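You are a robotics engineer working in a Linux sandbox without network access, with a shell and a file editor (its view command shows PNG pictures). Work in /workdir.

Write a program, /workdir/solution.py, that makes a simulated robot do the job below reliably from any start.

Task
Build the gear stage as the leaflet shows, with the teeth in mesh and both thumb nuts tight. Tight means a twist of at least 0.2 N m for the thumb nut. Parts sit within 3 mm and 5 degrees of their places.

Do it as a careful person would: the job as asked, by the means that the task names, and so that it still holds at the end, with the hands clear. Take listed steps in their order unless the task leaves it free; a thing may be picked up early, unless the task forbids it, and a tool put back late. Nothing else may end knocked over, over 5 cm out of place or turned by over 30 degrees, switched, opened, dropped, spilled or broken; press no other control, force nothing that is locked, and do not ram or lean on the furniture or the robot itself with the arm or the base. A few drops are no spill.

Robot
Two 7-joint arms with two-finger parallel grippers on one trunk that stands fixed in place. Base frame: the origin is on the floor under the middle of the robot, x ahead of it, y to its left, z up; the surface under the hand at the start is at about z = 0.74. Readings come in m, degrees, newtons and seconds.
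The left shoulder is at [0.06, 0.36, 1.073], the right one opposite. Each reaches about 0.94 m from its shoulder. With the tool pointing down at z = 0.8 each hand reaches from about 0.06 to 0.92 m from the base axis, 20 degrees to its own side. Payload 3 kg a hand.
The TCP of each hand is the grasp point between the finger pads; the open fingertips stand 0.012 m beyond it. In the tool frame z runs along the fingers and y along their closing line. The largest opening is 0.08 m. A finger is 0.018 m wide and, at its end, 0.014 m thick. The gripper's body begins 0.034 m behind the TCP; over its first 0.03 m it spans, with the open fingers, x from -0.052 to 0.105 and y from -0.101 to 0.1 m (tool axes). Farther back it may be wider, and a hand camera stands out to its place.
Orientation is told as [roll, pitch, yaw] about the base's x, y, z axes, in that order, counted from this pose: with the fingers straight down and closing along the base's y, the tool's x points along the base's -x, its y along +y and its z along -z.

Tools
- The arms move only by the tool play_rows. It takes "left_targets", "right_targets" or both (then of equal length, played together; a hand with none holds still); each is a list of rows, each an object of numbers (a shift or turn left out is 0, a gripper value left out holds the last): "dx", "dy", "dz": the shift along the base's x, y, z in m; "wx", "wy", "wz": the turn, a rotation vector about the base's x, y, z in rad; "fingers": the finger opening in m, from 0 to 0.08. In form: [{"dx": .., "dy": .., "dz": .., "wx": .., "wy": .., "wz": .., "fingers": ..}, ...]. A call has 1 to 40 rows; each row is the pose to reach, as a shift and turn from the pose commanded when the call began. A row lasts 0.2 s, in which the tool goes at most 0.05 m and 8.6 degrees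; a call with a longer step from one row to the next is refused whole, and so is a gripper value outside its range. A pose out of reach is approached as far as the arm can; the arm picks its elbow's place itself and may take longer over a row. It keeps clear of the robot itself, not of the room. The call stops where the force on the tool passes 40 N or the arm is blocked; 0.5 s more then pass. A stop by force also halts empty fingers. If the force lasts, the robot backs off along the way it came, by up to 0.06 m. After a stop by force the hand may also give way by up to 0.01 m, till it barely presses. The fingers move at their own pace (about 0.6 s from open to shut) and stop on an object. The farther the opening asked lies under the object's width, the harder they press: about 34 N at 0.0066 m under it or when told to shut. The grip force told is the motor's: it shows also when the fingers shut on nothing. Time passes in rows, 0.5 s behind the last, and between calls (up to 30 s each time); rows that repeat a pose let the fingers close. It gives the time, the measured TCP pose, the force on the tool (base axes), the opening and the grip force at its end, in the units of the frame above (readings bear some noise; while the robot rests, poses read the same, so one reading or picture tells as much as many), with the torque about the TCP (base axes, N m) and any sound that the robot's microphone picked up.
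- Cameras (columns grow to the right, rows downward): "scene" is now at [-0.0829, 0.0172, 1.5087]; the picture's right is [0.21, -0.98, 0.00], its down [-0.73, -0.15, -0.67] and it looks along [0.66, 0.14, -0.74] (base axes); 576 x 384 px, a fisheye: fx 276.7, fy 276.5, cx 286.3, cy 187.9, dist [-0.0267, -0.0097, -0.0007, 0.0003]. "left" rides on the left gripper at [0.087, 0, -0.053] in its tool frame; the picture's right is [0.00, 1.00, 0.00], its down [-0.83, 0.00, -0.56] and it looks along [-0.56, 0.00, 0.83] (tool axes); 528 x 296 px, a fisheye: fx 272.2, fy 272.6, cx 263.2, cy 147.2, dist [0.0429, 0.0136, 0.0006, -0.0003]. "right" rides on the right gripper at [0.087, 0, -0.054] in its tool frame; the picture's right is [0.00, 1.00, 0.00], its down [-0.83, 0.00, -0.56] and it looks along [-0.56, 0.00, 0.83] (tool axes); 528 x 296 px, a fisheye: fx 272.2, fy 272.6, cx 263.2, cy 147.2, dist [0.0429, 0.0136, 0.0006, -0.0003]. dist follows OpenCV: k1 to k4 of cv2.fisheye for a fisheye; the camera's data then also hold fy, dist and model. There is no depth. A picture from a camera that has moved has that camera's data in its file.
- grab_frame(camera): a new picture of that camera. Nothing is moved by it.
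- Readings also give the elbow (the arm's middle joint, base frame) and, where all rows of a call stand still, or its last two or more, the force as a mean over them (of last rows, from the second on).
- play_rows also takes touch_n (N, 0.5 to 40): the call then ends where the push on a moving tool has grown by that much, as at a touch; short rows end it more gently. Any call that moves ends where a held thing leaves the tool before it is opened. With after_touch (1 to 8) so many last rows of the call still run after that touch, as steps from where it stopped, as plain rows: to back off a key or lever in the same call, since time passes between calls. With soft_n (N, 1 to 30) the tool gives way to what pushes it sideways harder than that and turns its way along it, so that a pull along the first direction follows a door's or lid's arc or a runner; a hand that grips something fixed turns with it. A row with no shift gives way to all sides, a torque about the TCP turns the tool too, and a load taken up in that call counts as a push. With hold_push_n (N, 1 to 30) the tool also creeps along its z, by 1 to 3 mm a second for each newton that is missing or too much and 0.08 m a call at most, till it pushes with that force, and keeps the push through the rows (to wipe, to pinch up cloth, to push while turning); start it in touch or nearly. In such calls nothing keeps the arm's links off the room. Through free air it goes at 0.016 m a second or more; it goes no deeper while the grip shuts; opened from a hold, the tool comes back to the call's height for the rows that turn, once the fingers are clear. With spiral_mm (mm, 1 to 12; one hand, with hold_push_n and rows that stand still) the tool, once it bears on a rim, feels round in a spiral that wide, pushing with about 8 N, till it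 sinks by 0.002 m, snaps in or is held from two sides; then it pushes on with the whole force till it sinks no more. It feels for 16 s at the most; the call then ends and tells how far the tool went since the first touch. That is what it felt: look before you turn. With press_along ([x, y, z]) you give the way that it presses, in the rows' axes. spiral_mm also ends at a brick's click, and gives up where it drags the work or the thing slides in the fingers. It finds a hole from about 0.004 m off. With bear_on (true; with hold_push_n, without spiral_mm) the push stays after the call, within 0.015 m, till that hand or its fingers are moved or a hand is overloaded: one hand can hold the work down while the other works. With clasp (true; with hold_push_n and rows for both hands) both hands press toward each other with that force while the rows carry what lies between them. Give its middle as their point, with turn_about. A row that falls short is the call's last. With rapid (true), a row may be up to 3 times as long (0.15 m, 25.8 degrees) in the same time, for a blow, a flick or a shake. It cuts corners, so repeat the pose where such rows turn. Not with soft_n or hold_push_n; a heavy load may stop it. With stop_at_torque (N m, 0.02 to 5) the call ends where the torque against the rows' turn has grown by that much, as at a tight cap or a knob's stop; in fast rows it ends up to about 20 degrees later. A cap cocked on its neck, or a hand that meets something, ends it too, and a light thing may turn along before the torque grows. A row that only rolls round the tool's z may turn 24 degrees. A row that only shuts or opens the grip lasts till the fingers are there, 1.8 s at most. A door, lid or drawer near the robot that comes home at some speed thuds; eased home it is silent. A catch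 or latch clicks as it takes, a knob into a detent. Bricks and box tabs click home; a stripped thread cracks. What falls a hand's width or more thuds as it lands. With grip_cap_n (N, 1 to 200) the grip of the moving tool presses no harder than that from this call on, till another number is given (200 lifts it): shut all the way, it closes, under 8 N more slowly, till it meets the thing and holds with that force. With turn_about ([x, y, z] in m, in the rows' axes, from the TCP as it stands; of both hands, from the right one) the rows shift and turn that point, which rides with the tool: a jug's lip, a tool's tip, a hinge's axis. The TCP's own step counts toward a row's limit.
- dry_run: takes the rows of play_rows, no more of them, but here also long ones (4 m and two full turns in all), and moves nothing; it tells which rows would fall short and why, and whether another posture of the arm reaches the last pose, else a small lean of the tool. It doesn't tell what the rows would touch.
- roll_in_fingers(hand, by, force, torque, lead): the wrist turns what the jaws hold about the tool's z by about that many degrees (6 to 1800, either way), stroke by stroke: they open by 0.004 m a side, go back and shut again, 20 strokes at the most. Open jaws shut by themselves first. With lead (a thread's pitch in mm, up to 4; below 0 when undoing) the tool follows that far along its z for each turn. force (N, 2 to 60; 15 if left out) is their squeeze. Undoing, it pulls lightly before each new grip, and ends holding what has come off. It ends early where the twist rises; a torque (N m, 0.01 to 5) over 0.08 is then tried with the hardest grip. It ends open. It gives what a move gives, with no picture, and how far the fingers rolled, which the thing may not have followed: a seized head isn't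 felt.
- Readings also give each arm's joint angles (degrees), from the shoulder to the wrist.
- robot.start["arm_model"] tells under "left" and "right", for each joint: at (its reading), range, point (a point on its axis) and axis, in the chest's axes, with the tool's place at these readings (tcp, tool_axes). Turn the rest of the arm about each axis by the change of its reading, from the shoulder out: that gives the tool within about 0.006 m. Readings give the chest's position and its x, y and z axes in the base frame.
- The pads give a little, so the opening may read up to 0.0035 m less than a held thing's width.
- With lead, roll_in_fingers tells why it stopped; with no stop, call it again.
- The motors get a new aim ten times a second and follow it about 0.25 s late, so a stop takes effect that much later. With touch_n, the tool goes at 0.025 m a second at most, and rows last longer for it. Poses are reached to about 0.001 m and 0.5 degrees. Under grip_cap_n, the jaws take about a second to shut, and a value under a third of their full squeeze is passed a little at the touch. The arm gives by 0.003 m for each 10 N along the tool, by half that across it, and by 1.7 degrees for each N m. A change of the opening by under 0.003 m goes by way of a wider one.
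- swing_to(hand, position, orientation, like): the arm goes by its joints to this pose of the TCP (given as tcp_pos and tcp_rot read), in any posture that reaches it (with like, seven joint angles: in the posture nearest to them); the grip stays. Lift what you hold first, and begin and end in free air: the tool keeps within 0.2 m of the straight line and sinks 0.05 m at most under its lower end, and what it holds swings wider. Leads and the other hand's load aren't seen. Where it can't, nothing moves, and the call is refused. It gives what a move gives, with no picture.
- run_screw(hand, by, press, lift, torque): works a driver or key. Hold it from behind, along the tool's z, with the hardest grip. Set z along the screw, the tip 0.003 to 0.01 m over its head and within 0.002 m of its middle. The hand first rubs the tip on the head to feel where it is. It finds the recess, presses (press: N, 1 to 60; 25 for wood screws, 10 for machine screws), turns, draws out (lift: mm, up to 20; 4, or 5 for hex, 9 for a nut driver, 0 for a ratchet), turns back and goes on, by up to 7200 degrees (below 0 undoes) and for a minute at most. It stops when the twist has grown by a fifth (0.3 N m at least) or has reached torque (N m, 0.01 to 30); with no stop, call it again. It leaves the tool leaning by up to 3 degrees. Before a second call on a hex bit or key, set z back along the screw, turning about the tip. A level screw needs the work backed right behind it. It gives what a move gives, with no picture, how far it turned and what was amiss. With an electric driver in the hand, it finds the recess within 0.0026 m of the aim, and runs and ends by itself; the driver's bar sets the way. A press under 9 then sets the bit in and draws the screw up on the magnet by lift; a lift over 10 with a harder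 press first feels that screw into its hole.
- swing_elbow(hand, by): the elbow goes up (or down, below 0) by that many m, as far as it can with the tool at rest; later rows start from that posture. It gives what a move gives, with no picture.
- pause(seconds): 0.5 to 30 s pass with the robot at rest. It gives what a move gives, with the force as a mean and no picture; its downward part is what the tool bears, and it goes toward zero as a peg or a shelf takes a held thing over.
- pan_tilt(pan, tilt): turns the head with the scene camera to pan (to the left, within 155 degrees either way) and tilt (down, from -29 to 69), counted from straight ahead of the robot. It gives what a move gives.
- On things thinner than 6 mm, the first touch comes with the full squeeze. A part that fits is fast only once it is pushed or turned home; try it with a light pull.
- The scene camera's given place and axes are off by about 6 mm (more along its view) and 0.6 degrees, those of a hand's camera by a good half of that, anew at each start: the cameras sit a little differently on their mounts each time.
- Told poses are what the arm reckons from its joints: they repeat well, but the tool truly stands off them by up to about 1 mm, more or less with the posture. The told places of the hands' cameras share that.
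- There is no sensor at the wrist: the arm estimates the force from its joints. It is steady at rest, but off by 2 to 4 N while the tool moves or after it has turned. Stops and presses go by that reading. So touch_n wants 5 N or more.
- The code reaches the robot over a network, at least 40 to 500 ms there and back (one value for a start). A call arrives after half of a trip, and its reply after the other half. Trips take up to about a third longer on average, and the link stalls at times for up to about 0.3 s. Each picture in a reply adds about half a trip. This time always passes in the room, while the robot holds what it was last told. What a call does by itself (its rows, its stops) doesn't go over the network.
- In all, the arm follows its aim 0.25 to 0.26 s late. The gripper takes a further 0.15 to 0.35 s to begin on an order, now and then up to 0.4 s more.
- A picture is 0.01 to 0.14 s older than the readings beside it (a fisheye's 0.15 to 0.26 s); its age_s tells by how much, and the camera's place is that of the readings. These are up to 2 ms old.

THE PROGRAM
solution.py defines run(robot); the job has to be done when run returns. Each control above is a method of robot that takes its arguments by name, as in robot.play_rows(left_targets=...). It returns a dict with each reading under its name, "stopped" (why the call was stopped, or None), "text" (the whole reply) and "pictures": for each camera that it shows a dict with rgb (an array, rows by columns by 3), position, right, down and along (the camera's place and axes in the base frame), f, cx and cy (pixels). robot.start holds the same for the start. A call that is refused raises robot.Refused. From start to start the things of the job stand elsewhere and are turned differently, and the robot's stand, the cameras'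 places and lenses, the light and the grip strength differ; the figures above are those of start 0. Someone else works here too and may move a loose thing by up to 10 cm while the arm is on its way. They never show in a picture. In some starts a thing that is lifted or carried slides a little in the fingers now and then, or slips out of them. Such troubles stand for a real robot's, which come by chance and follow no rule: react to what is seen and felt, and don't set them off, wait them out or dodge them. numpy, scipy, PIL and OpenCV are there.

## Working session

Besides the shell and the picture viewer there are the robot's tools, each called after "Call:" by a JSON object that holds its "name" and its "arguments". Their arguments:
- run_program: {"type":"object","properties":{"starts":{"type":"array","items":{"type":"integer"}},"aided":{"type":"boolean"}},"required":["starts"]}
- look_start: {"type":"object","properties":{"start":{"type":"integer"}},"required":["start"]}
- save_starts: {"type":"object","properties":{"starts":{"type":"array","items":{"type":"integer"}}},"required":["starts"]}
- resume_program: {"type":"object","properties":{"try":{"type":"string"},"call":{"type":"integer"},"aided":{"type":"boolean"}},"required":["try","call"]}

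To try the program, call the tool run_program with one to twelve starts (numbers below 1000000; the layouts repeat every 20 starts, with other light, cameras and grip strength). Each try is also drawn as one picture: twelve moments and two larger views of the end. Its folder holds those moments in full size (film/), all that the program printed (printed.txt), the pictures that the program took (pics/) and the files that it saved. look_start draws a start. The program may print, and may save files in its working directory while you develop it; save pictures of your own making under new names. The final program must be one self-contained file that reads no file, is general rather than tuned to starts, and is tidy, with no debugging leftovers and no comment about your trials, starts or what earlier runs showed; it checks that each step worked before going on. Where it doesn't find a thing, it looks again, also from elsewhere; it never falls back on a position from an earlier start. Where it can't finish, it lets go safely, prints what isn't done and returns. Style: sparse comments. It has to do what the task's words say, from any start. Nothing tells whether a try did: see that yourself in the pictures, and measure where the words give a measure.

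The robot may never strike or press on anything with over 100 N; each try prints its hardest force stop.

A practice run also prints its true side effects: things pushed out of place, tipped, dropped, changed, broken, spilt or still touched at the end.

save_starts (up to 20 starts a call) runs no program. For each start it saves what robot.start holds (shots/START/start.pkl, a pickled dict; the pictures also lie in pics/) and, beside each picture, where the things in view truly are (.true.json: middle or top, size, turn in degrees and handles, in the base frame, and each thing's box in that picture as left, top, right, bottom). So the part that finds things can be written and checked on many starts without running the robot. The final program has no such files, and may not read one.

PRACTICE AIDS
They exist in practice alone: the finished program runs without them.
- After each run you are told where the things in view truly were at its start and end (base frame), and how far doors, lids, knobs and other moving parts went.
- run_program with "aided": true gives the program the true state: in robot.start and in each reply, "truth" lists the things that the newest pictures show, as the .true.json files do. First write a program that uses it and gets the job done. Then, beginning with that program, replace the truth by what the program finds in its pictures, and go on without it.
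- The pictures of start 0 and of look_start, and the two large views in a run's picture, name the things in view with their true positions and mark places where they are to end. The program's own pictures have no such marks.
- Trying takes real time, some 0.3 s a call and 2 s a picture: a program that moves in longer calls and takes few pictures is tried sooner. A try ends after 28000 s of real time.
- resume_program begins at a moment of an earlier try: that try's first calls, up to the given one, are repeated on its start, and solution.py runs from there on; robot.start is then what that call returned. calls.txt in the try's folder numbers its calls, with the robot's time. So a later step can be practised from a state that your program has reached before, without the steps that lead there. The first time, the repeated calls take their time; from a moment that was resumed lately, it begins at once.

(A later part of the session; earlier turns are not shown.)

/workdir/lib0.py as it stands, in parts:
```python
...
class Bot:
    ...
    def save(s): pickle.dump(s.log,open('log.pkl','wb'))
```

Call:
{"name": "run_program", "arguments": {"starts": [0], "aided": true}}

```text
start 0: the program ran to its end; ended at 57 s after 43 calls; force stops 0; side effects: none; picture: runs/004_start0/film.png
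truly, at the start (base frame, m): axle pin middle [0.54, 0.14, 0.778], turned -90.0 degrees; axle pin middle [0.54, 0.19, 0.778], turned -90.0 degrees; axle pin middle [0.54, 0.24, 0.778], turned -90.0 degrees; brass pinion middle [0.351, 0.28, 0.754], turned 139.0 degrees; double gear middle [0.421, 0.201, 0.759], turned 89.0 degrees; output gear middle [0.307, -0.209, 0.758], turned -9.0 degrees; short spacer middle [0.282, -0.028, 0.745], turned 114.0 degrees; short spacer middle [0.613, -0.109, 0.745], turned -48.0 degrees; long spacer middle [0.506, 0.152, 0.76], turned -91.0 degrees; bridge bar middle [0.535, -0.03, 0.765], turned -90.0 degrees; thumb nut middle [0.545, -0.168, 0.757], turned 46.0 degrees; thumb nut middle [0.46, -0.336, 0.757], turned 81.0 degrees; gear plate middle [0.405, -0.03, 0.79], turned -90.0 degrees; gear kit board middle [0.455, -0.03, 0.754], turned -90.0 degrees; gear stage leaflet middle [0.737, -0.019, 0.873], turned -90.0 degrees
truly, at the end (base frame, m): axle pin middle [0.54, 0.14, 0.778], turned -90.0 degrees; axle pin middle [0.54, 0.19, 0.778], turned -90.0 degrees; axle pin middle [0.54, 0.24, 0.778], turned -90.0 degrees; brass pinion middle [0.351, 0.28, 0.754], turned 139.0 degrees; double gear middle [0.421, 0.201, 0.759], turned 89.0 degrees; output gear middle [0.307, -0.209, 0.758], turned -9.0 degrees; short spacer middle [0.282, -0.028, 0.745], turned 114.0 degrees; short spacer middle [0.613, -0.109, 0.745], turned -48.0 degrees; long spacer middle [0.506, 0.152, 0.76], turned -91.0 degrees; bridge bar middle [0.535, -0.03, 0.765], turned -90.0 degrees; thumb nut middle [0.545, -0.168, 0.757], turned 46.0 degrees; thumb nut middle [0.46, -0.336, 0.757], turned 81.0 degrees; gear plate middle [0.405, -0.03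, 0.79], turned -90.0 degrees; gear kit board middle [0.455, -0.03, 0.754], turned -90.0 degrees
.832]}]}
go right [0.7122 0.085  1.0132] -> [0.7115, 0.0856, 1.013] [-0.1, -28.0, 0.0] None 4.0 []
go right [ 0.7122 -0.125   1.0132] -> [0.7124, -0.1252, 1.0143] [-0.1, -27.9, 0.1] None 6.7 []
go right [0.6722 0.085  0.9482] -> [0.6727, 0.0848, 0.9475] [0.4, -28.1, -0.2] None 9.3 []
go right [ 0.6722 -0.125   0.9482] -> [0.6715, -0.1246, 0.9486] [-0.2, -27.9, 0.1] None 12.0 []
go right [0.6372 0.085  0.8832] -> [0.6376, 0.0854, 0.8832] [0.2, -28.0, -0.2] None 14.6 []
go right [ 0.6372 -0.125   0.8832] -> [0.6372, -0.1256, 0.8833] [-0.1, -28.2, 0.1] None 17.1 []
go right [ 0.45 -0.1   1.  ] -> [0.4502, -0.1003, 0.9998] [-0.2, 0.1, 0.1] None 19.6 []
go right [ 0.405 -0.03   0.9  ] -> [0.4046, -0.0294, 0.8997] [0.2, 0.0, 0.0] None 21.4 []
go right [ 0.405 -0.03   0.88 ] -> [0.4052, -0.03, 0.8803] [0.2, -0.1, -0.1] None 22.6 []
go right [ 0.405 -0.03   0.9  ] -> [0.4056, -0.0298, 0.8999] [-0.1, 0.1, 0.0] None 24.0 []
go right [0.405 0.03  0.9  ] -> [0.4045, 0.0297, 0.9002] [-0.2, 0.2, 0.1] None 25.4 []
go right [0.405 0.03  0.85 ] -> [0.4049, 0.0296, 0.8503] [0.3, 0.0, 0.0] None 26.7 []
go right [0.405 0.03  0.9  ] -> [0.4047, 0.03, 0.8996] [-0.2, -0.1, -0.1] None 28.5 []
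go right [0.53 0.19 0.9 ] -> [0.5305, 0.1901, 0.8995] [0.0, 0.0, 0.0] None 30.8 []
go right [0.53 0.19 0.85] -> [0.5303, 0.1901, 0.8505] [0.0, -0.1, 0.0] None 32.2 []
go right [0.53 0.19 0.9 ] -> [0.5297, 0.1895, 0.9007] [0.0, -0.1, 0.0] None 33.9 []
go right [ 0.53 -0.03  0.9 ] -> [0.5294, -0.0297, 0.8993] [0.1, 0.1, 0.1] None 36.0 []
go right [ 0.53 -0.03  0.85] -> [0.5306, -0.0294, 0.8499] [0.0, 0.2, 0.1] None 37.3 []
go right [ 0.53 -0.03  0.9 ] -> [0.53, -0.0301, 0.9004] [0.1, 0.1, 0.1] None 39.0 []
go right [ 0.53  -0.168  0.9  ] -> [0.53, -0.1685, 0.8996] [-0.2, -0.1, -0.3] None 40.8 []
go right [ 0.53  -0.168  0.8  ] -> [0.5297, -0.1682, 0.8004] [0.2, -0.2, 0.2] None 42.3 []
go right [ 0.53  -0.168  0.9  ] -> [0.5296, -0.1678, 0.8995] [-0.2, 0.0, -0.1] None 44.2 []
go right [0.42 0.2  0.9 ] -> [0.4202, 0.2005, 0.9005] [-0.2, 0.1, -0.1] None 47.2 []
go right [0.42 0.2  0.85] -> [0.4206, 0.1997, 0.8495] [0.3, -0.2, 0.3] None 48.5 []
go right [0.42 0.2  0.9 ] -> [0.4203, 0.2001, 0.8998] [0.2, 0.3, -0.2] None 50.2 []
go right [ 0.307 -0.209  0.9  ] -> [0.3071, -0.2091, 0.9008] [-0.2, 0.0, -0.2] None 54.0 []
go right [ 0.307 -0.209  0.85 ] -> [0.3069, -0.2092, 0.8496] [-0.2, -0.2, 0.4] None 55.3 []
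go right [ 0.307 -0.209  0.9  ] -> [0.3064, -0.2084, 0.8999] [0.3, 0.0, -0.2] None 57.0 []
```

```bash
cd /workdir; ls runs/004_start0 runs/004_start0/pics; head -c 2500 runs/004_start0/printed.txt; cd runs/004_start0; python3 -c "
from PIL import Image
W=Image.new('RGB',(1056*2,592*3))
for i in range(6):
    W.paste(Image.open(f'leaf{i}.png').resize((1056,592),Image.BICUBIC),((i%2)*1056,(i//2)*592))
W.save('/workdir/tmp/a.png')
"
```

```text
runs/004_start0:
calls.txt
film
film.png
leaf0.png
leaf1.png
leaf2.png
leaf3.png
leaf4.png
leaf5.png
leaf_all.png
log.pkl
part0.png
part1.png
part2.png
part3.png
part4.png
part5.png
part6.png
pics
printed.txt
solution.py

runs/004_start0/pics:
000_left.json
000_left.png
000_right.json
000_right.png
000_scene.json
000_scene.png
002_right.json
002_right.png
004_right.json
004_right.png
007_right.json
007_right.png
009_right.json
009_right.png
012_right.json
012_right.png
014_right.json
014_right.png
017_right.json
017_right.png
022_right.json
022_right.png
026_right.json
026_right.png
031_right.json
031_right.png
036_right.json
036_right.png
041_right.json
041_right.png
046_right.json
046_right.png
052_right.json
052_right.png
go right [ 0.5622 -0.02    1.0132] -> [0.5622, -0.0202, 1.0126] [-0.1, -28.1, 0.0] None 1.6 []
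t: 1.6
left_tcp_pos: [0.5715, 0.3658, 1.0172]
left_tcp_rot: [0.0, 0.1, -0.1]
left_ft_force: [0.2, -0.3, -0.4]
left_ft_torque: [0.06, -0.02, -0.09]
left_opening: 0.08
left_grasp_force: 0.1
left_joint angles: [-0.4, -2.5, -0.3, 129.9, 0.0, 52.6, -0.7]
left_elbow: [0.1289, 0.361, 1.3922]
right_tcp_pos: [0.5622, -0.0202, 1.0126]
right_tcp_rot: [-0.1, -28.1, 0.0]
right_ft_force: [0.5, -0.2, -2.0]
right_ft_torque: [0.15, -0.12, 0.27]
right_opening: 0.08
right_grasp_force: 0.2
right_joint angles: [28.5, 6.2, 6.8, 126.6, -36.5, 28.5, 64.6]
right_elbow: [0.157, -0.2962, 1.3781]
right joints allow a turn about the tool's z of: [50.0, -270.0]
chest position: [0.0, 0.0, 1.073]
chest axes: [[1.0, 0.0001, 0.0], [-0.0001, 1.0, 0.0], [0.0, 0.0, 1.0]]
head pan, tilt: [12.0, 47.8]
{'stopped': None, 'text': 'taken', 'taken': '', 'truth': [{'name': 'axle pin', 'centre': [0.54, 0.14, 0.778], 'size': [0.01, 0.01, 0.058], 'yaw': -90.0, 'tilt': 0, 'foot_top_z': [0.749, 0.807]}, {'name': 'axle pin', 'centre': [0.54, 0.19, 0.778], 'size': [0.01, 0.01, 0.058], 'yaw': -90.0, 'tilt': 0, 'foot_top_z': [0.749, 0.807]}, {'name': 'axle pin', 'centre': [0.54, 0.24, 0.778], 'size': [0.01, 0.01, 0.058], 'yaw': -90.0, 'tilt': 0, 'foot_top_z': [0.749, 0.807]}, {'name': 'brass pinion', 'centre': [0.351, 0.28, 0.754], 'size': [0.032, 0.031, 0.01], 'yaw': 139.0, 'tilt': 0, 'foot_top_z': [0.749, 0.759]}, {'name': 'double gear', 'centre': [0.421, 0.201, 0.759], 'size': [0.059, 0.059, 0.021], 'yaw': 89.0, 'tilt': 0, 'foot_top_z': [0.749, 0.77]}, {'name': 'output gear', 'centre': [0.307, -0.209, 0.758], 'size': [0.059, 0.059, 0.021], 'yaw': -9.0, 'tilt': 15, 'foot_top_z': [0.739, 0.777]}, {'name': 'short spacer', 'centre': [0.613, -0.109, 0.745], 'size': [0.018, 0.018, 0.011], 'yaw': -48.0, 'tilt': 0, 'foot_top_z':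 [0.74, 0.751]}, {'name': 'long spacer', 'centre': [0.506, 0.152, 0.76], 'size': [0.018, 0.018, 0.022], 'yaw': -91.0, 'tilt': 0, 'foot_top_z': [0.749, 0.771]}, {'name': 'bridge bar', 'centre': [0.535, -0.03, 0.765], 'size': [0.212, 0.028, 0.008], 'yaw': -90.0, 'tilt': 0, 'foot_top_z': [0.761, 0.769]}, {'name': 'thumb nut', 'centre': [0.545, -0.168, 0.757], 'size': [0.026, 0.026, 0.016], 'yaw': 46.0, 'tilt': 0, 'foot_top_z': [0.749, 0.765]}, {'name': 'thumb nut', 'centre': [0.46, -0.336, 0.757], 'size': [0.026, 0.026, 0.016], 'yaw': 81.0, 'tilt': 0, 'foot_top_z': [0.749, 0.765]}, {'name': 'gear sta
```

View /workdir/tmp/a.png

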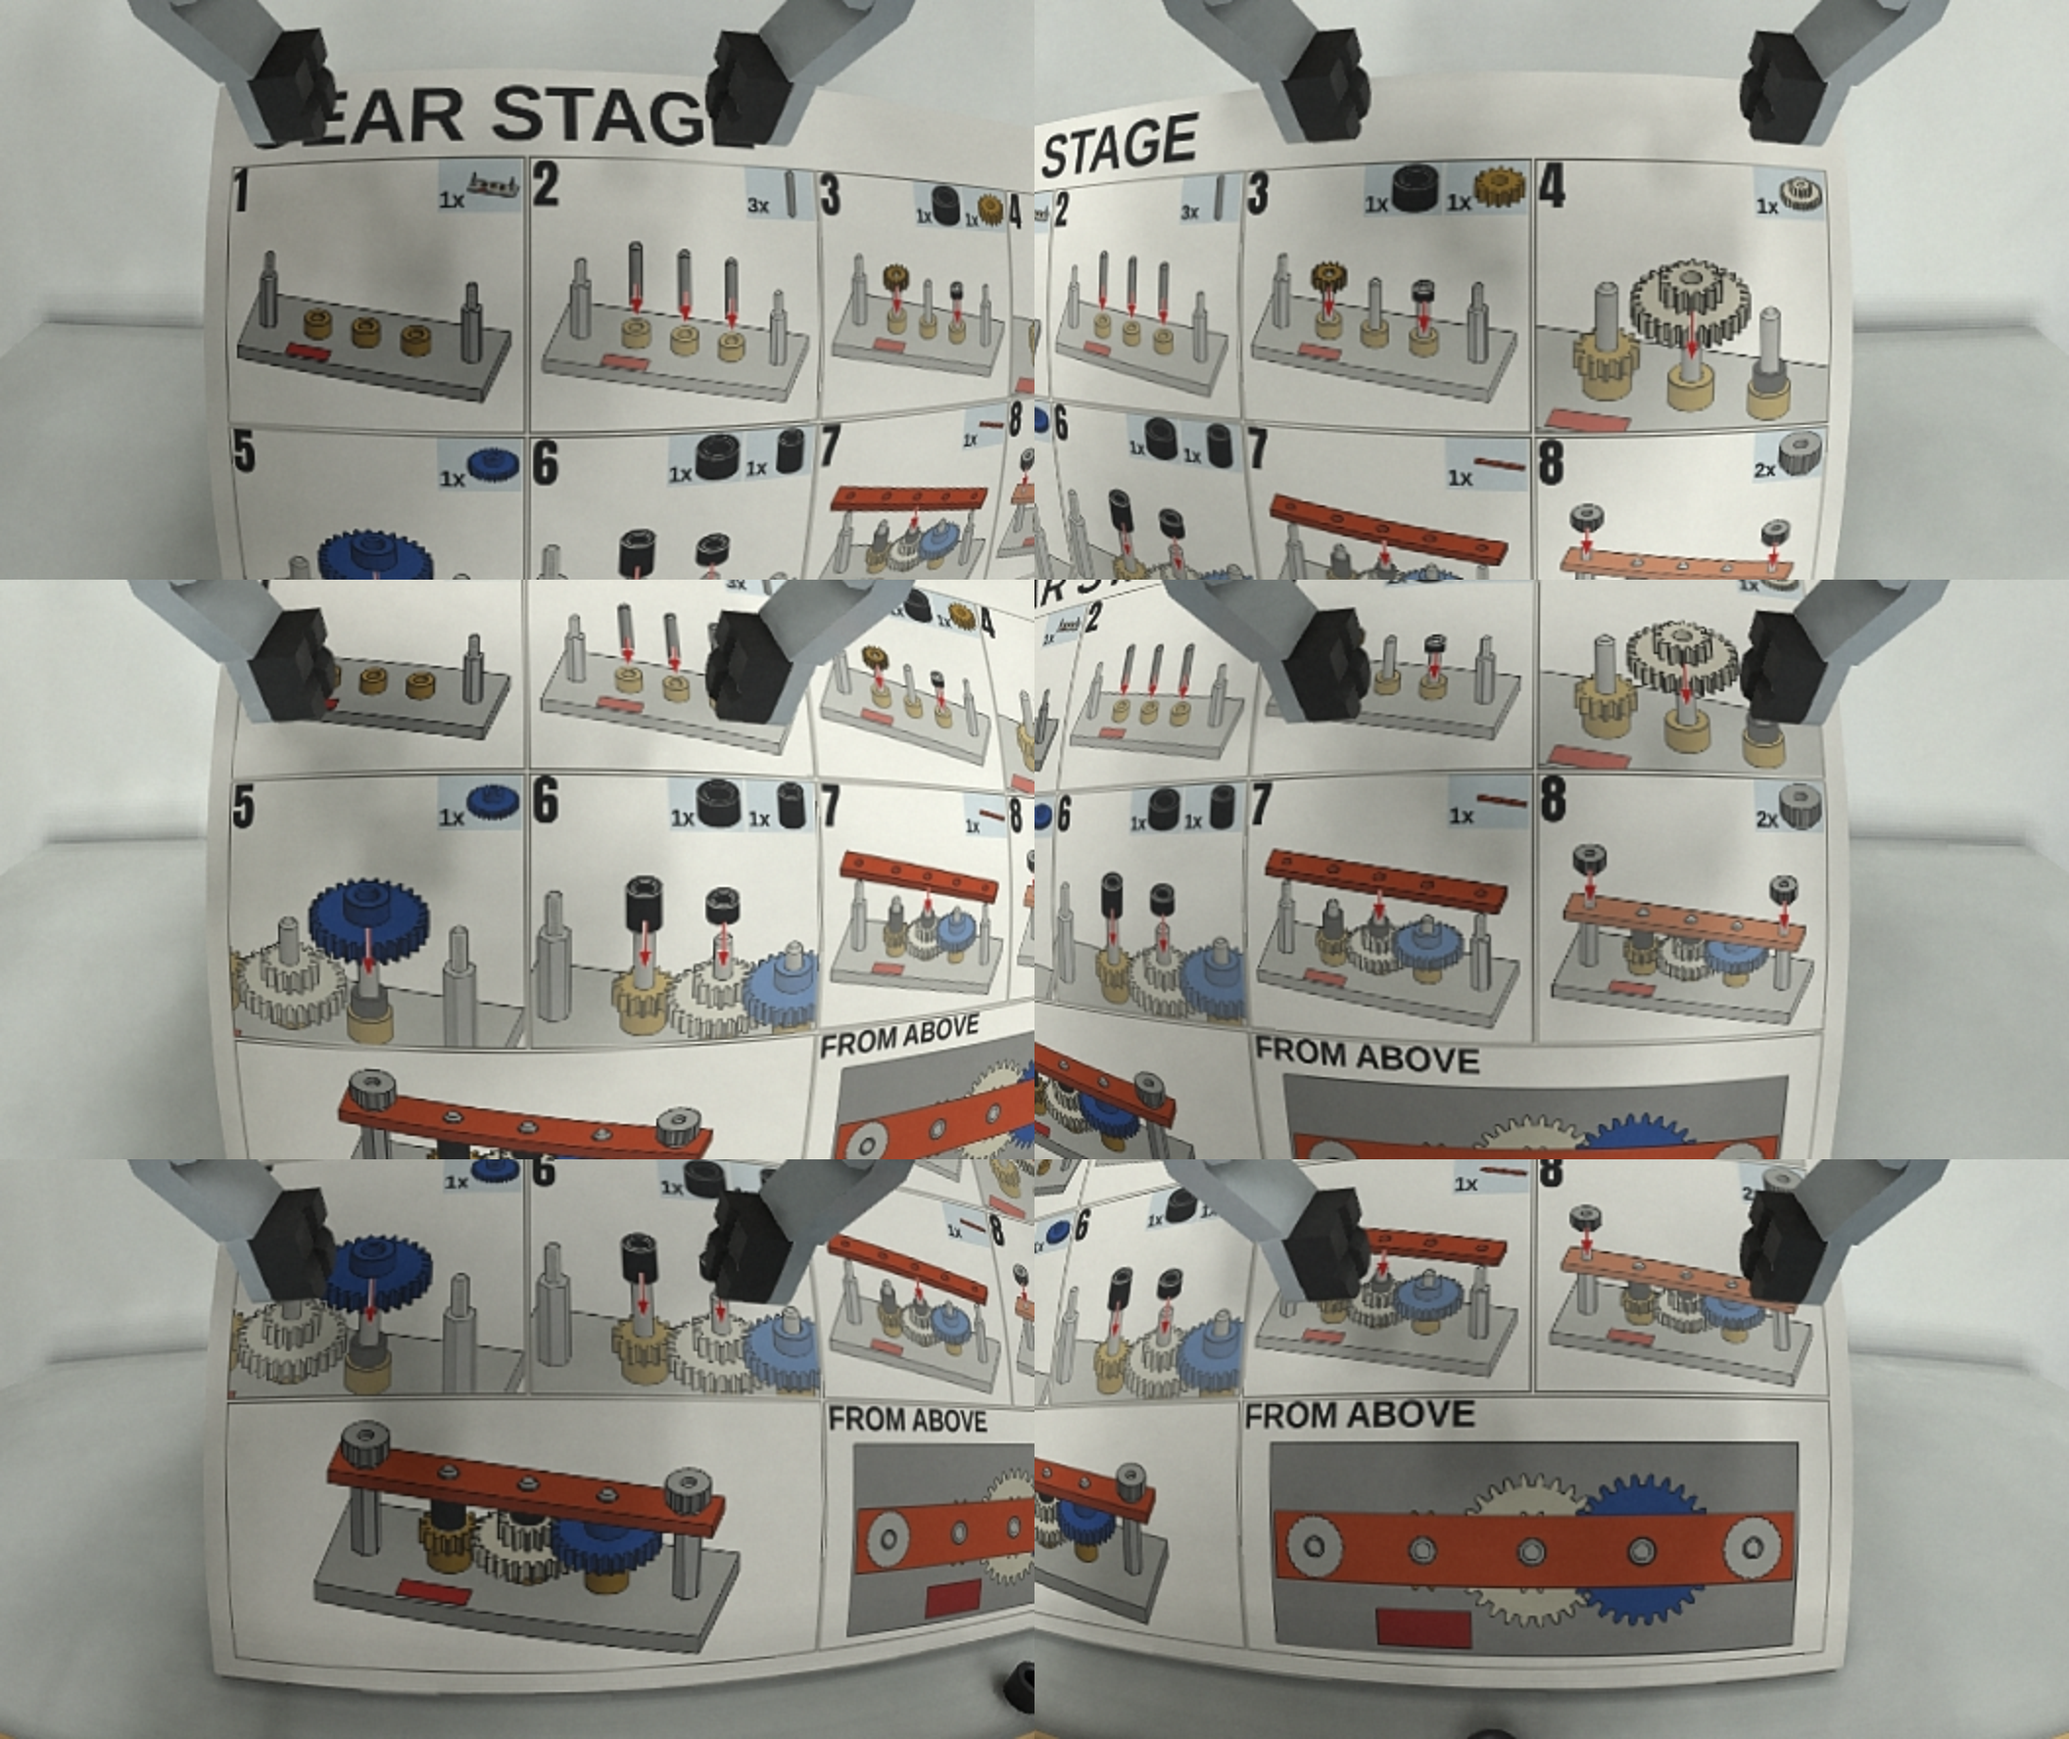

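```bash
cd /workdir/runs/004_start0; python3 -c "
from PIL import Image
W=Image.new('RGB',(1056*2,592*3))
for k,i in enumerate([0,1,2,3,4,5]):
    W.paste(Image.open(f'part{i}.png').resize((1056,592),Image.BICUBIC),((k%2)*1056,(k//2)*592))
W.resize((1584,1332),Image.LANCZOS).save('/workdir/tmp/a.png')
"; cat calls.txt | head -8
```

```text
1 1.6 s play_rows
2 1.9 s grab_frame
3 4.0 s play_rows
4 4.3 s grab_frame
5 6.7 s play_rows
6 6.9 s grab_frame
7 9.3 s play_rows
8 9.6 s grab_frame
```

View /workdir/tmp/a.png

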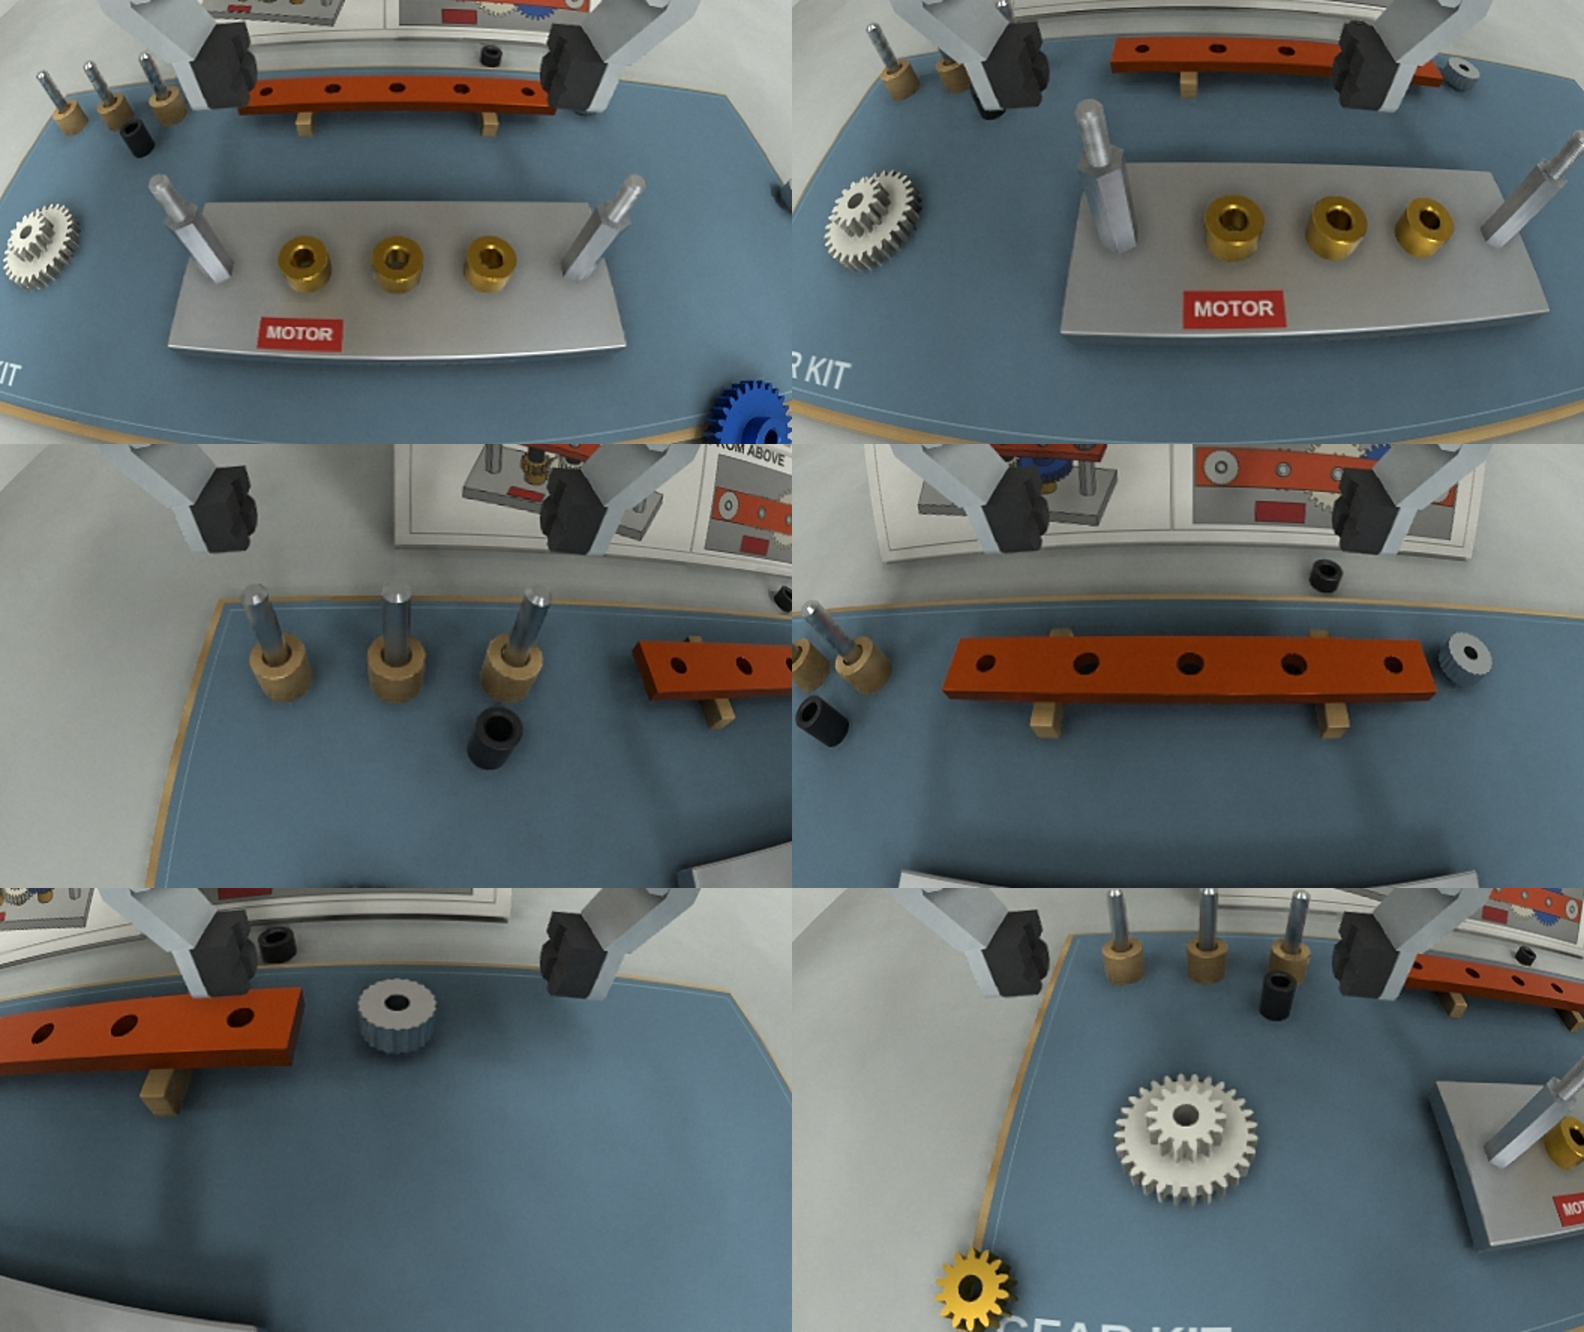

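```bash
cd /workdir; cat > lib0.py <<'EOF'
import numpy as np, cv2, pickle
from scipy.spatial.transform import Rotation as Rot
R0=np.diag([-1.,1.,-1.])
def rot(rpy): return Rot.from_euler('xyz',rpy,degrees=True).as_matrix()@R0
def yrot(yaw,pitch=0): return rot([0,pitch,yaw])
class Bot:
    def __init__(s,robot):
        s.r=robot; s.last=robot.start; s.n=0; s.log=[]; s.verbose=True
        s.cmd={h:s.pose(h) for h in ('left','right')}
    def pose(s,h): return np.array(s.last[h+'_tcp_pos']),rot(s.last[h+'_tcp_rot'])
    def sync(s,h): s.cmd[h]=s.pose(h)
    def go(s,h,p=None,R=None,fingers=None,step=0.04,hold=1,turn=8,**kw):
        p0,Ra=s.cmd[h]
        if R is None: R=Ra
        if p is None: p=p0
        p=np.array(p,float)
        d=p-p0; w=Rot.from_matrix(R@Ra.T).as_rotvec()
        n=int(max(1,np.ceil(np.linalg.norm(d)/step),np.ceil(np.degrees(np.linalg.norm(w))/turn)))
        rows=[]
        for i in list(range(1,n+1))+[n]*hold:
            f=i/n
            r=dict(zip(('dx','dy','dz','wx','wy','wz'),[float(v) for v in np.r_[d*f,w*f]]))
            if fingers is not None: r['fingers']=fingers
            rows.append(r)
        s.last=s.r.play_rows(**{h+'_targets':rows},**kw)
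        s.cmd[h]=(p,R)
        if s.last['stopped'] or kw: s.sync(h)
        if s.verbose: s.say(h,p)
        return s.last
    def say(s,h,p=None):
        L=s.last
        print(L['t'],h[0],'' if p is None else np.round(p,4),'->',L[h+'_tcp_pos'],L[h+'_tcp_rot'],'F',L[h+'_ft_force'],'T',L[h+'_ft_torque'],'op',L[h+'_opening'],L[h+'_grasp_force'],L['stopped'] or '',s.extra())
    def extra(s):
        return [l for l in s.last['text'].split('\n') if not l.startswith(('t:','left_','right_','chest','head','left joints','right joints'))] or ''
    def snap(s,c,name):
        r=s.r.grab_frame(camera=c)
        p=r['pictures'][c]
        s.truth=r.get('truth')
        s.log.append((name,c,p,r.get('truth'),{k:v for k,v in s.last.items() if k!='pictures'}))
        cv2.imwrite(name+'.png',p['rgb'][::-1,::-1,::-1] if c!='scene' else p['rgb'][...,::-1])
        return p
    def save(s): pickle.dump(s.log,open('log.pkl','wb'))
EOF
cat lib0.py > solution.py; cat >> solution.py <<'EOF'
def campose(cam,R): return np.array(cam)-R@np.array([0.087,0,-0.054])
def run(robot):
    b=Bot(robot)
    P=np.array([0.405,-0.03,0.0])
    for yaw in (-60,0,45,90,135,180,225):
        R=yrot(yaw)
        b.go('right',P+[0,0,0.885],R); b.snap('right','plate%d'%yaw)
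    for yaw in (180,90,0):
        b.go('right',P+[0,0,0.9],yrot(yaw))
    b.go('right',P+[0,0,0.885])
    for d in ([0.0003,0,0],[0.0006,0,0],[0.001,0,0],[0.002,0,0],[0.002,0,0],[0.002,0.0005,0],[0.002,0.001,0],[0,0,0],[0,0,0]):
        b.go('right',P+[0,0,0.885]+d)
    b.go('right',P+[0,0,0.885],hold=5)
    b.last=robot.pause(seconds=2); b.say('right')
    b.go('right',P+[0,0,0.9])
    for k,(c,pt) in enumerate((([0.30,-0.03,0.83],-38),([0.43,0.19,0.87],-30))):
        R=yrot(0,pt)
        b.go('right',b.cmd['right'][0]*[1,1,0]+[0,0,0.92])
        b.go('right',campose(c,R)*[1,1,0]+[0,0,0.92],R)
        if k==0: c=[0.27,-0.03,0.87]
        b.go('right',campose(c,R),R); b.snap('right','side%d'%k)
    b.go('right',b.cmd['right'][0]*[1,1,0]+[0,0,0.95])
    b.go('right',[0.45,-0.3,1.05],yrot(0))
    b.go('left',[0.42,0.2,1.05],yrot(0))
    R=yrot(90,-56)
    b.go('right',campose([0.40,-0.12,1.09],R),R); b.snap('right','hand0')
    for yaw in (-45,-90,-180):
        b.go('left',None,yrot(yaw)); b.snap('right','hand%d'%-yaw)
    b.go('left',None,yrot(-90));b.go('left',None,yrot(0))
    for f in (0.06,0.04,0.02,0.0):
        b.go('left',fingers=f,hold=3); b.snap('left','fing%d'%(f*1000))
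    b.save()
EOF
```

```text
(no output)
```

Call:
{"name": "run_program", "arguments": {"starts": [0], "aided": true}}

```text
start 0: the program ran to its end; ended at 92 s after 59 calls; force stops 0; side effects: none; picture: runs/005_start0/film.png
truly, at the start (base frame, m): axle pin middle [0.54, 0.14, 0.778], turned -90.0 degrees; axle pin middle [0.54, 0.19, 0.778], turned -90.0 degrees; axle pin middle [0.54, 0.24, 0.778], turned -90.0 degrees; brass pinion middle [0.351, 0.28, 0.754], turned 139.0 degrees; double gear middle [0.421, 0.201, 0.759], turned 89.0 degrees; output gear middle [0.307, -0.209, 0.758], turned -9.0 degrees; short spacer middle [0.282, -0.028, 0.745], turned 114.0 degrees; short spacer middle [0.613, -0.109, 0.745], turned -48.0 degrees; long spacer middle [0.506, 0.152, 0.76], turned -91.0 degrees; bridge bar middle [0.535, -0.03, 0.765], turned -90.0 degrees; thumb nut middle [0.545, -0.168, 0.757], turned 46.0 degrees; thumb nut middle [0.46, -0.336, 0.757], turned 81.0 degrees; gear plate middle [0.405, -0.03, 0.79], turned -90.0 degrees; gear kit board middle [0.455, -0.03, 0.754], turned -90.0 degrees; gear stage leaflet middle [0.737, -0.019, 0.873], turned -90.0 degrees
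truly, at the end (base frame, m): axle pin middle [0.54, 0.14, 0.778], turned -90.0 degrees; axle pin middle [0.54, 0.19, 0.778], turned -90.0 degrees; axle pin middle [0.54, 0.24, 0.778], turned -90.0 degrees; brass pinion middle [0.351, 0.28, 0.754], turned 139.0 degrees; double gear middle [0.421, 0.201, 0.759], turned 89.0 degrees; output gear middle [0.307, -0.209, 0.758], turned -9.0 degrees; short spacer middle [0.282, -0.028, 0.745], turned 114.0 degrees; short spacer middle [0.613, -0.109, 0.745], turned -48.0 degrees; long spacer middle [0.506, 0.152, 0.76], turned -91.0 degrees; bridge bar middle [0.535, -0.03, 0.765], turned -90.0 degrees; thumb nut middle [0.545, -0.168, 0.757], turned 46.0 degrees; thumb nut middle [0.46, -0.336, 0.757], turned 81.0 degrees; gear plate middle [0.405, -0.03, 0.79], turned -90.0 degrees; gear kit board middle [0.455, -0.03, 0.754], turned -90.0 degrees; gear stage leaflet middle [0.737, -0.019, 0.873], turned -90.0 degrees
[-0.1, -0.1, 0.1] F [-1.1, 1.6, -0.5] T [0.02, -0.15, 0.01] op 0.08 0.0  
45.4 r [ 0.405 -0.03   0.92 ] -> [0.405, -0.03, 0.9197] [-0.1, -0.2, 0.1] F [0.9, 2.0, 0.5] T [-0.12, -0.03, 0.0] op 0.08 0.1  
48.7 r [ 0.4018 -0.03    0.92  ] -> [0.402, -0.0299, 0.9197] [-0.1, -37.9, 0.1] F [1.0, 1.9, -1.4] T [-0.15, -0.07, -0.02] op 0.08 0.1  
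50.1 r [ 0.3718 -0.03    0.881 ] -> [0.3722, -0.03, 0.8802] [-0.1, -37.9, 0.1] F [0.9, 0.7, -1.2] T [-0.01, -0.11, 0.06] op 0.08 0.0  
51.6 r [ 0.3718 -0.03    0.92  ] -> [0.372, -0.0299, 0.9197] [0.0, -37.8, 0.1] F [0.8, 1.2, -0.5] T [0.01, -0.18, 0.06] op 0.08 0.0  
54.0 r [0.5323 0.19   0.92  ] -> [0.5323, 0.1899, 0.9196] [0.0, -30.1, 0.0] F [0.5, 2.0, -2.0] T [-0.12, -0.13, -0.16] op 0.08 0.1  
55.4 r [0.5323 0.19   0.8667] -> [0.5323, 0.1899, 0.8665] [-0.1, -30.1, 0.0] F [1.2, 1.4, -1.0] T [-0.04, 0.17, -0.07] op 0.08 0.0  
57.3 r [0.5323 0.19   0.95  ] -> [0.5327, 0.19, 0.9501] [-0.1, -30.1, 0.0] F [2.4, 1.7, -1.6] T [-0.25, -0.05, -0.01] op 0.08 0.0  
60.8 r [ 0.45 -0.3   1.05] -> [0.4498, -0.3001, 1.0496] [0.0, 0.2, 0.2] F [-1.0, 3.1, 0.2] T [-0.21, -0.12, -0.09] op 0.08 0.0  
62.9 l [0.42 0.2  1.05] -> [0.4198, 0.1999, 1.05] [0.1, 0.0, -0.1] F [0.2, -1.6, -1.0] T [0.19, 0.06, -0.02] op 0.08 0.0  
66.6 r [ 0.4    -0.0266  1.1319] -> [0.4004, -0.0261, 1.1315] [0.2, -56.0, 89.9] F [2.5, -1.3, -2.0] T [0.6, -0.32, 0.24] op 0.08 0.0  
69.1 l [0.42 0.2  1.05] -> [0.4198, 0.1998, 1.0503] [0.0, 0.0, -45.0] F [-0.3, -1.0, -1.2] T [0.1, 0.03, 0.06] op 0.08 0.1  
71.6 l [0.42 0.2  1.05] -> [0.4198, 0.1998, 1.05] [0.0, 0.0, -90.2] F [-1.2, -4.9, -0.8] T [0.48, -0.01, 0.2] op 0.08 0.1  
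75.3 l [0.42 0.2  1.05] -> [0.4195, 0.2, 1.05] [0.0, 0.1, 179.9] F [-1.7, -2.0, -1.7] T [0.26, 0.1, 0.19] op 0.08 0.1  
79.0 l [0.42 0.2  1.05] -> [0.4199, 0.2001, 1.0497] [0.0, 0.0, -90.0] F [-0.3, -3.4, -1.2] T [0.39, 0.19, 0.15] op 0.08 0.0  
82.4 l [0.42 0.2  1.05] -> [0.4195, 0.2001, 1.05] [0.1, 0.0, 0.0] F [-1.7, 0.0, -0.8] T [0.01, -0.1, -0.08] op 0.08 0.1  
84.3 l [0.42 0.2  1.05] -> [0.4196, 0.2, 1.05] [0.1, 0.0, -0.1] F [-1.4, -0.1, -0.9] T [0.01, -0.07, -0.07] op 0.06 0.1  
86.6 l [0.42 0.2  1.05] -> [0.4196, 0.2, 1.05] [0.1, 0.0, -0.1] F [-1.3, -0.1, -1.1] T [0.01, -0.08, -0.07] op 0.04 0.0  
88.9 l [0.42 0.2  1.05] -> [0.4196, 0.2, 1.05] [0.1, 0.0, -0.1] F [-1.3, -0.2, -0.8] T [0.03, -0.09, -0.06] op 0.02 0.1  
91.2 l [0.42 0.2  1.05] -> [0.4196, 0.2, 1.05] [0.1, 0.0, -0.1] F [-1.4, -0.1, -0.9] T [-0.01, -0.08, -0.07] op 0.0 26.4
```

```bash
cd /workdir/runs/005_start0; head -24 printed.txt | cut -c1-150; cat > /workdir/mont.py <<'EOF'
import sys
from PIL import Image
sc=float(sys.argv[1]); cols=int(sys.argv[2]); fs=sys.argv[3:]
ims=[Image.open(f).convert('RGB') for f in fs]
w,h=int(ims[0].width*sc),int(ims[0].height*sc)
W=Image.new('RGB',(w*cols,h*((len(ims)+cols-1)//cols)))
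for k,im in enumerate(ims): W.paste(im.resize((w,h),Image.BICUBIC),((k%cols)*w,(k//cols)*h))
W.save('/workdir/tmp/a.png')
EOF
python3 /workdir/mont.py 1.5 2 hand0.png hand45.png hand90.png hand180.png side0.png side1.png
```

```text
2.4 r [ 0.405 -0.03   0.885] -> [0.4052, -0.0299, 0.8846] [-0.2, 0.0, -60.2] F [-1.0, 3.7, 0.9] T [-0.46, 0.07, 0.16] op 0.08 0.2  
5.3 r [ 0.405 -0.03   0.885] -> [0.4049, -0.0304, 0.8847] [-0.2, 0.0, 0.2] F [0.4, 0.9, -0.1] T [0.1, 0.05, 0.04] op 0.08 0.2  
7.8 r [ 0.405 -0.03   0.885] -> [0.4049, -0.0301, 0.8847] [-0.2, 0.1, 45.0] F [1.4, -0.2, -2.1] T [0.33, -0.12, 0.02] op 0.08 0.1  
10.3 r [ 0.405 -0.03   0.885] -> [0.4052, -0.0296, 0.8848] [-0.2, 0.2, 89.9] F [1.4, -1.8, -2.2] T [0.52, -0.27, 0.03] op 0.08 0.0  
12.8 r [ 0.405 -0.03   0.885] -> [0.4053, -0.0297, 0.8849] [0.0, -0.2, 135.2] F [0.6, -1.7, -2.4] T [0.84, -0.57, 0.01] op 0.08 0.0  
15.4 r [ 0.405 -0.03   0.885] -> [0.4051, -0.0296, 0.8848] [0.0, 0.0, -180.0] F [1.4, -2.1, -2.8] T [0.84, -0.37, -0.23] op 0.08 0.2  
17.9 r [ 0.405 -0.03   0.885] -> [0.4051, -0.0295, 0.8848] [0.1, 0.0, -135.0] F [1.6, -2.7, -4.1] T [0.72, -0.35, -0.13] op 0.08 0.1  
20.4 r [ 0.405 -0.03   0.9  ] -> [0.4051, -0.0298, 0.9002] [0.0, 0.0, -180.0] F [2.0, -2.2, -3.2] T [0.67, -0.38, -0.04] op 0.08 0.0  
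23.7 r [ 0.405 -0.03   0.9  ] -> [0.4048, -0.0297, 0.9001] [-0.1, 0.2, 89.9] F [0.5, -0.4, -3.0] T [0.36, -0.35, -0.01] op 0.08 0.1  
27.1 r [ 0.405 -0.03   0.9  ] -> [0.405, -0.0302, 0.9001] [-0.1, -0.2, 0.0] F [-0.7, 1.8, 0.6] T [-0.01, -0.12, 0.1] op 0.08 0.0  
28.2 r [ 0.405 -0.03   0.885] -> [0.4049, -0.03, 0.8851] [-0.1, -0.1, 0.1] F [-1.4, 1.5, 0.3] T [0.0, -0.18, 0.08] op 0.08 0.0  
29.4 r [ 0.4053 -0.03    0.885 ] -> [0.4049, -0.03, 0.8852] [-0.1, -0.1, 0.1] F [-1.6, 1.5, 0.1] T [-0.02, -0.2, 0.11] op 0.08 0.0  
30.5 r [ 0.4056 -0.03    0.885 ] -> [0.4058, -0.03, 0.8852] [-0.1, -0.1, 0.1] F [-1.3, 1.5, 0.6] T [0.0, -0.16, 0.06] op 0.08 0.1  
31.6 r [ 0.406 -0.03   0.885] -> [0.4057, -0.03, 0.8853] [-0.1, -0.1, 0.1] F [-1.1, 1.6, 0.7] T [-0.03, -0.14, 0.05] op 0.08 0.0  
32.8 r [ 0.407 -0.03   0.885] -> [0.4069, -0.0298, 0.8852] [-0.1, -0.1, 0.1] F [-1.5, 1.1, 0.0] T [0.05, -0.16, 0.02] op 0.08 0.2  
33.9 r [ 0.407 -0.03   0.885] -> [0.4069, -0.0297, 0.8852] [-0.1, -0.1, 0.1] F [-1.6, 1.2, -0.2] T [0.01, -0.16, 0.02] op 0.08 0.1  
35.1 r [ 0.407  -0.0295  0.885 ] -> [0.4069, -0.0297, 0.8852] [-0.1, -0.1, 0.1] F [-1.5, 1.2, -0.2] T [0.01, -0.19, 0.04] op 0.08 0.0  
36.2 r [ 0.407 -0.029  0.885] -> [0.4068, -0.0288, 0.8855] [-0.1, -0.1, 0.1] F [-0.8, 0.6, 0.0] T [0.07, -0.15, 0.05] op 0.08 0.1  
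37.3 r [ 0.405 -0.03   0.885] -> [0.4049, -0.0298, 0.885] [-0.1, -0.1, 0.1] F [-1.0, 1.0, 0.3] T [0.03, -0.03, -0.06] op 0.08 0.1  
38.5 r [ 0.405 -0.03   0.885] -> [0.4049, -0.0297, 0.885] [-0.1, -0.1, 0.1] F [-1.0, 1.0, 0.3] T [-0.01, -0.03, -0.06] op 0.08 0.0  
40.4 r [ 0.405 -0.03   0.885] -> [0.4049, -0.0297, 0.885] [-0.1, -0.1, 0.1] F [-0.9, 1.0, 0.1] T [-0.02, -0.02, -0.01] op 0.08 0.0  
43.1 r  -> [0.4049, -0.0297, 0.885] [-0.1, -0.1, 0.1] F [-1.0, 1.0, 0.4] T [-0.03, -0.07, -0.04] op 0.08 0.1  
44.3 r [ 0.405 -0.03   0.9  ] -> [0.4053, -0.0299, 0.8999] [-0.1, -0.1, 0.1] F [-1.1, 1.6, -0.5] T [0.02, -0.15, 0.01] op 0.08 0.0  
45.4 r [ 0.405 -0.03   0.92 ] -> [0.405, -0.03, 0.9197] [-0.1, -0.2, 0.1] F [0.9, 2.0, 0.5] T [-0.12, -0.03, 0.0] op 0.08 0.1  
```

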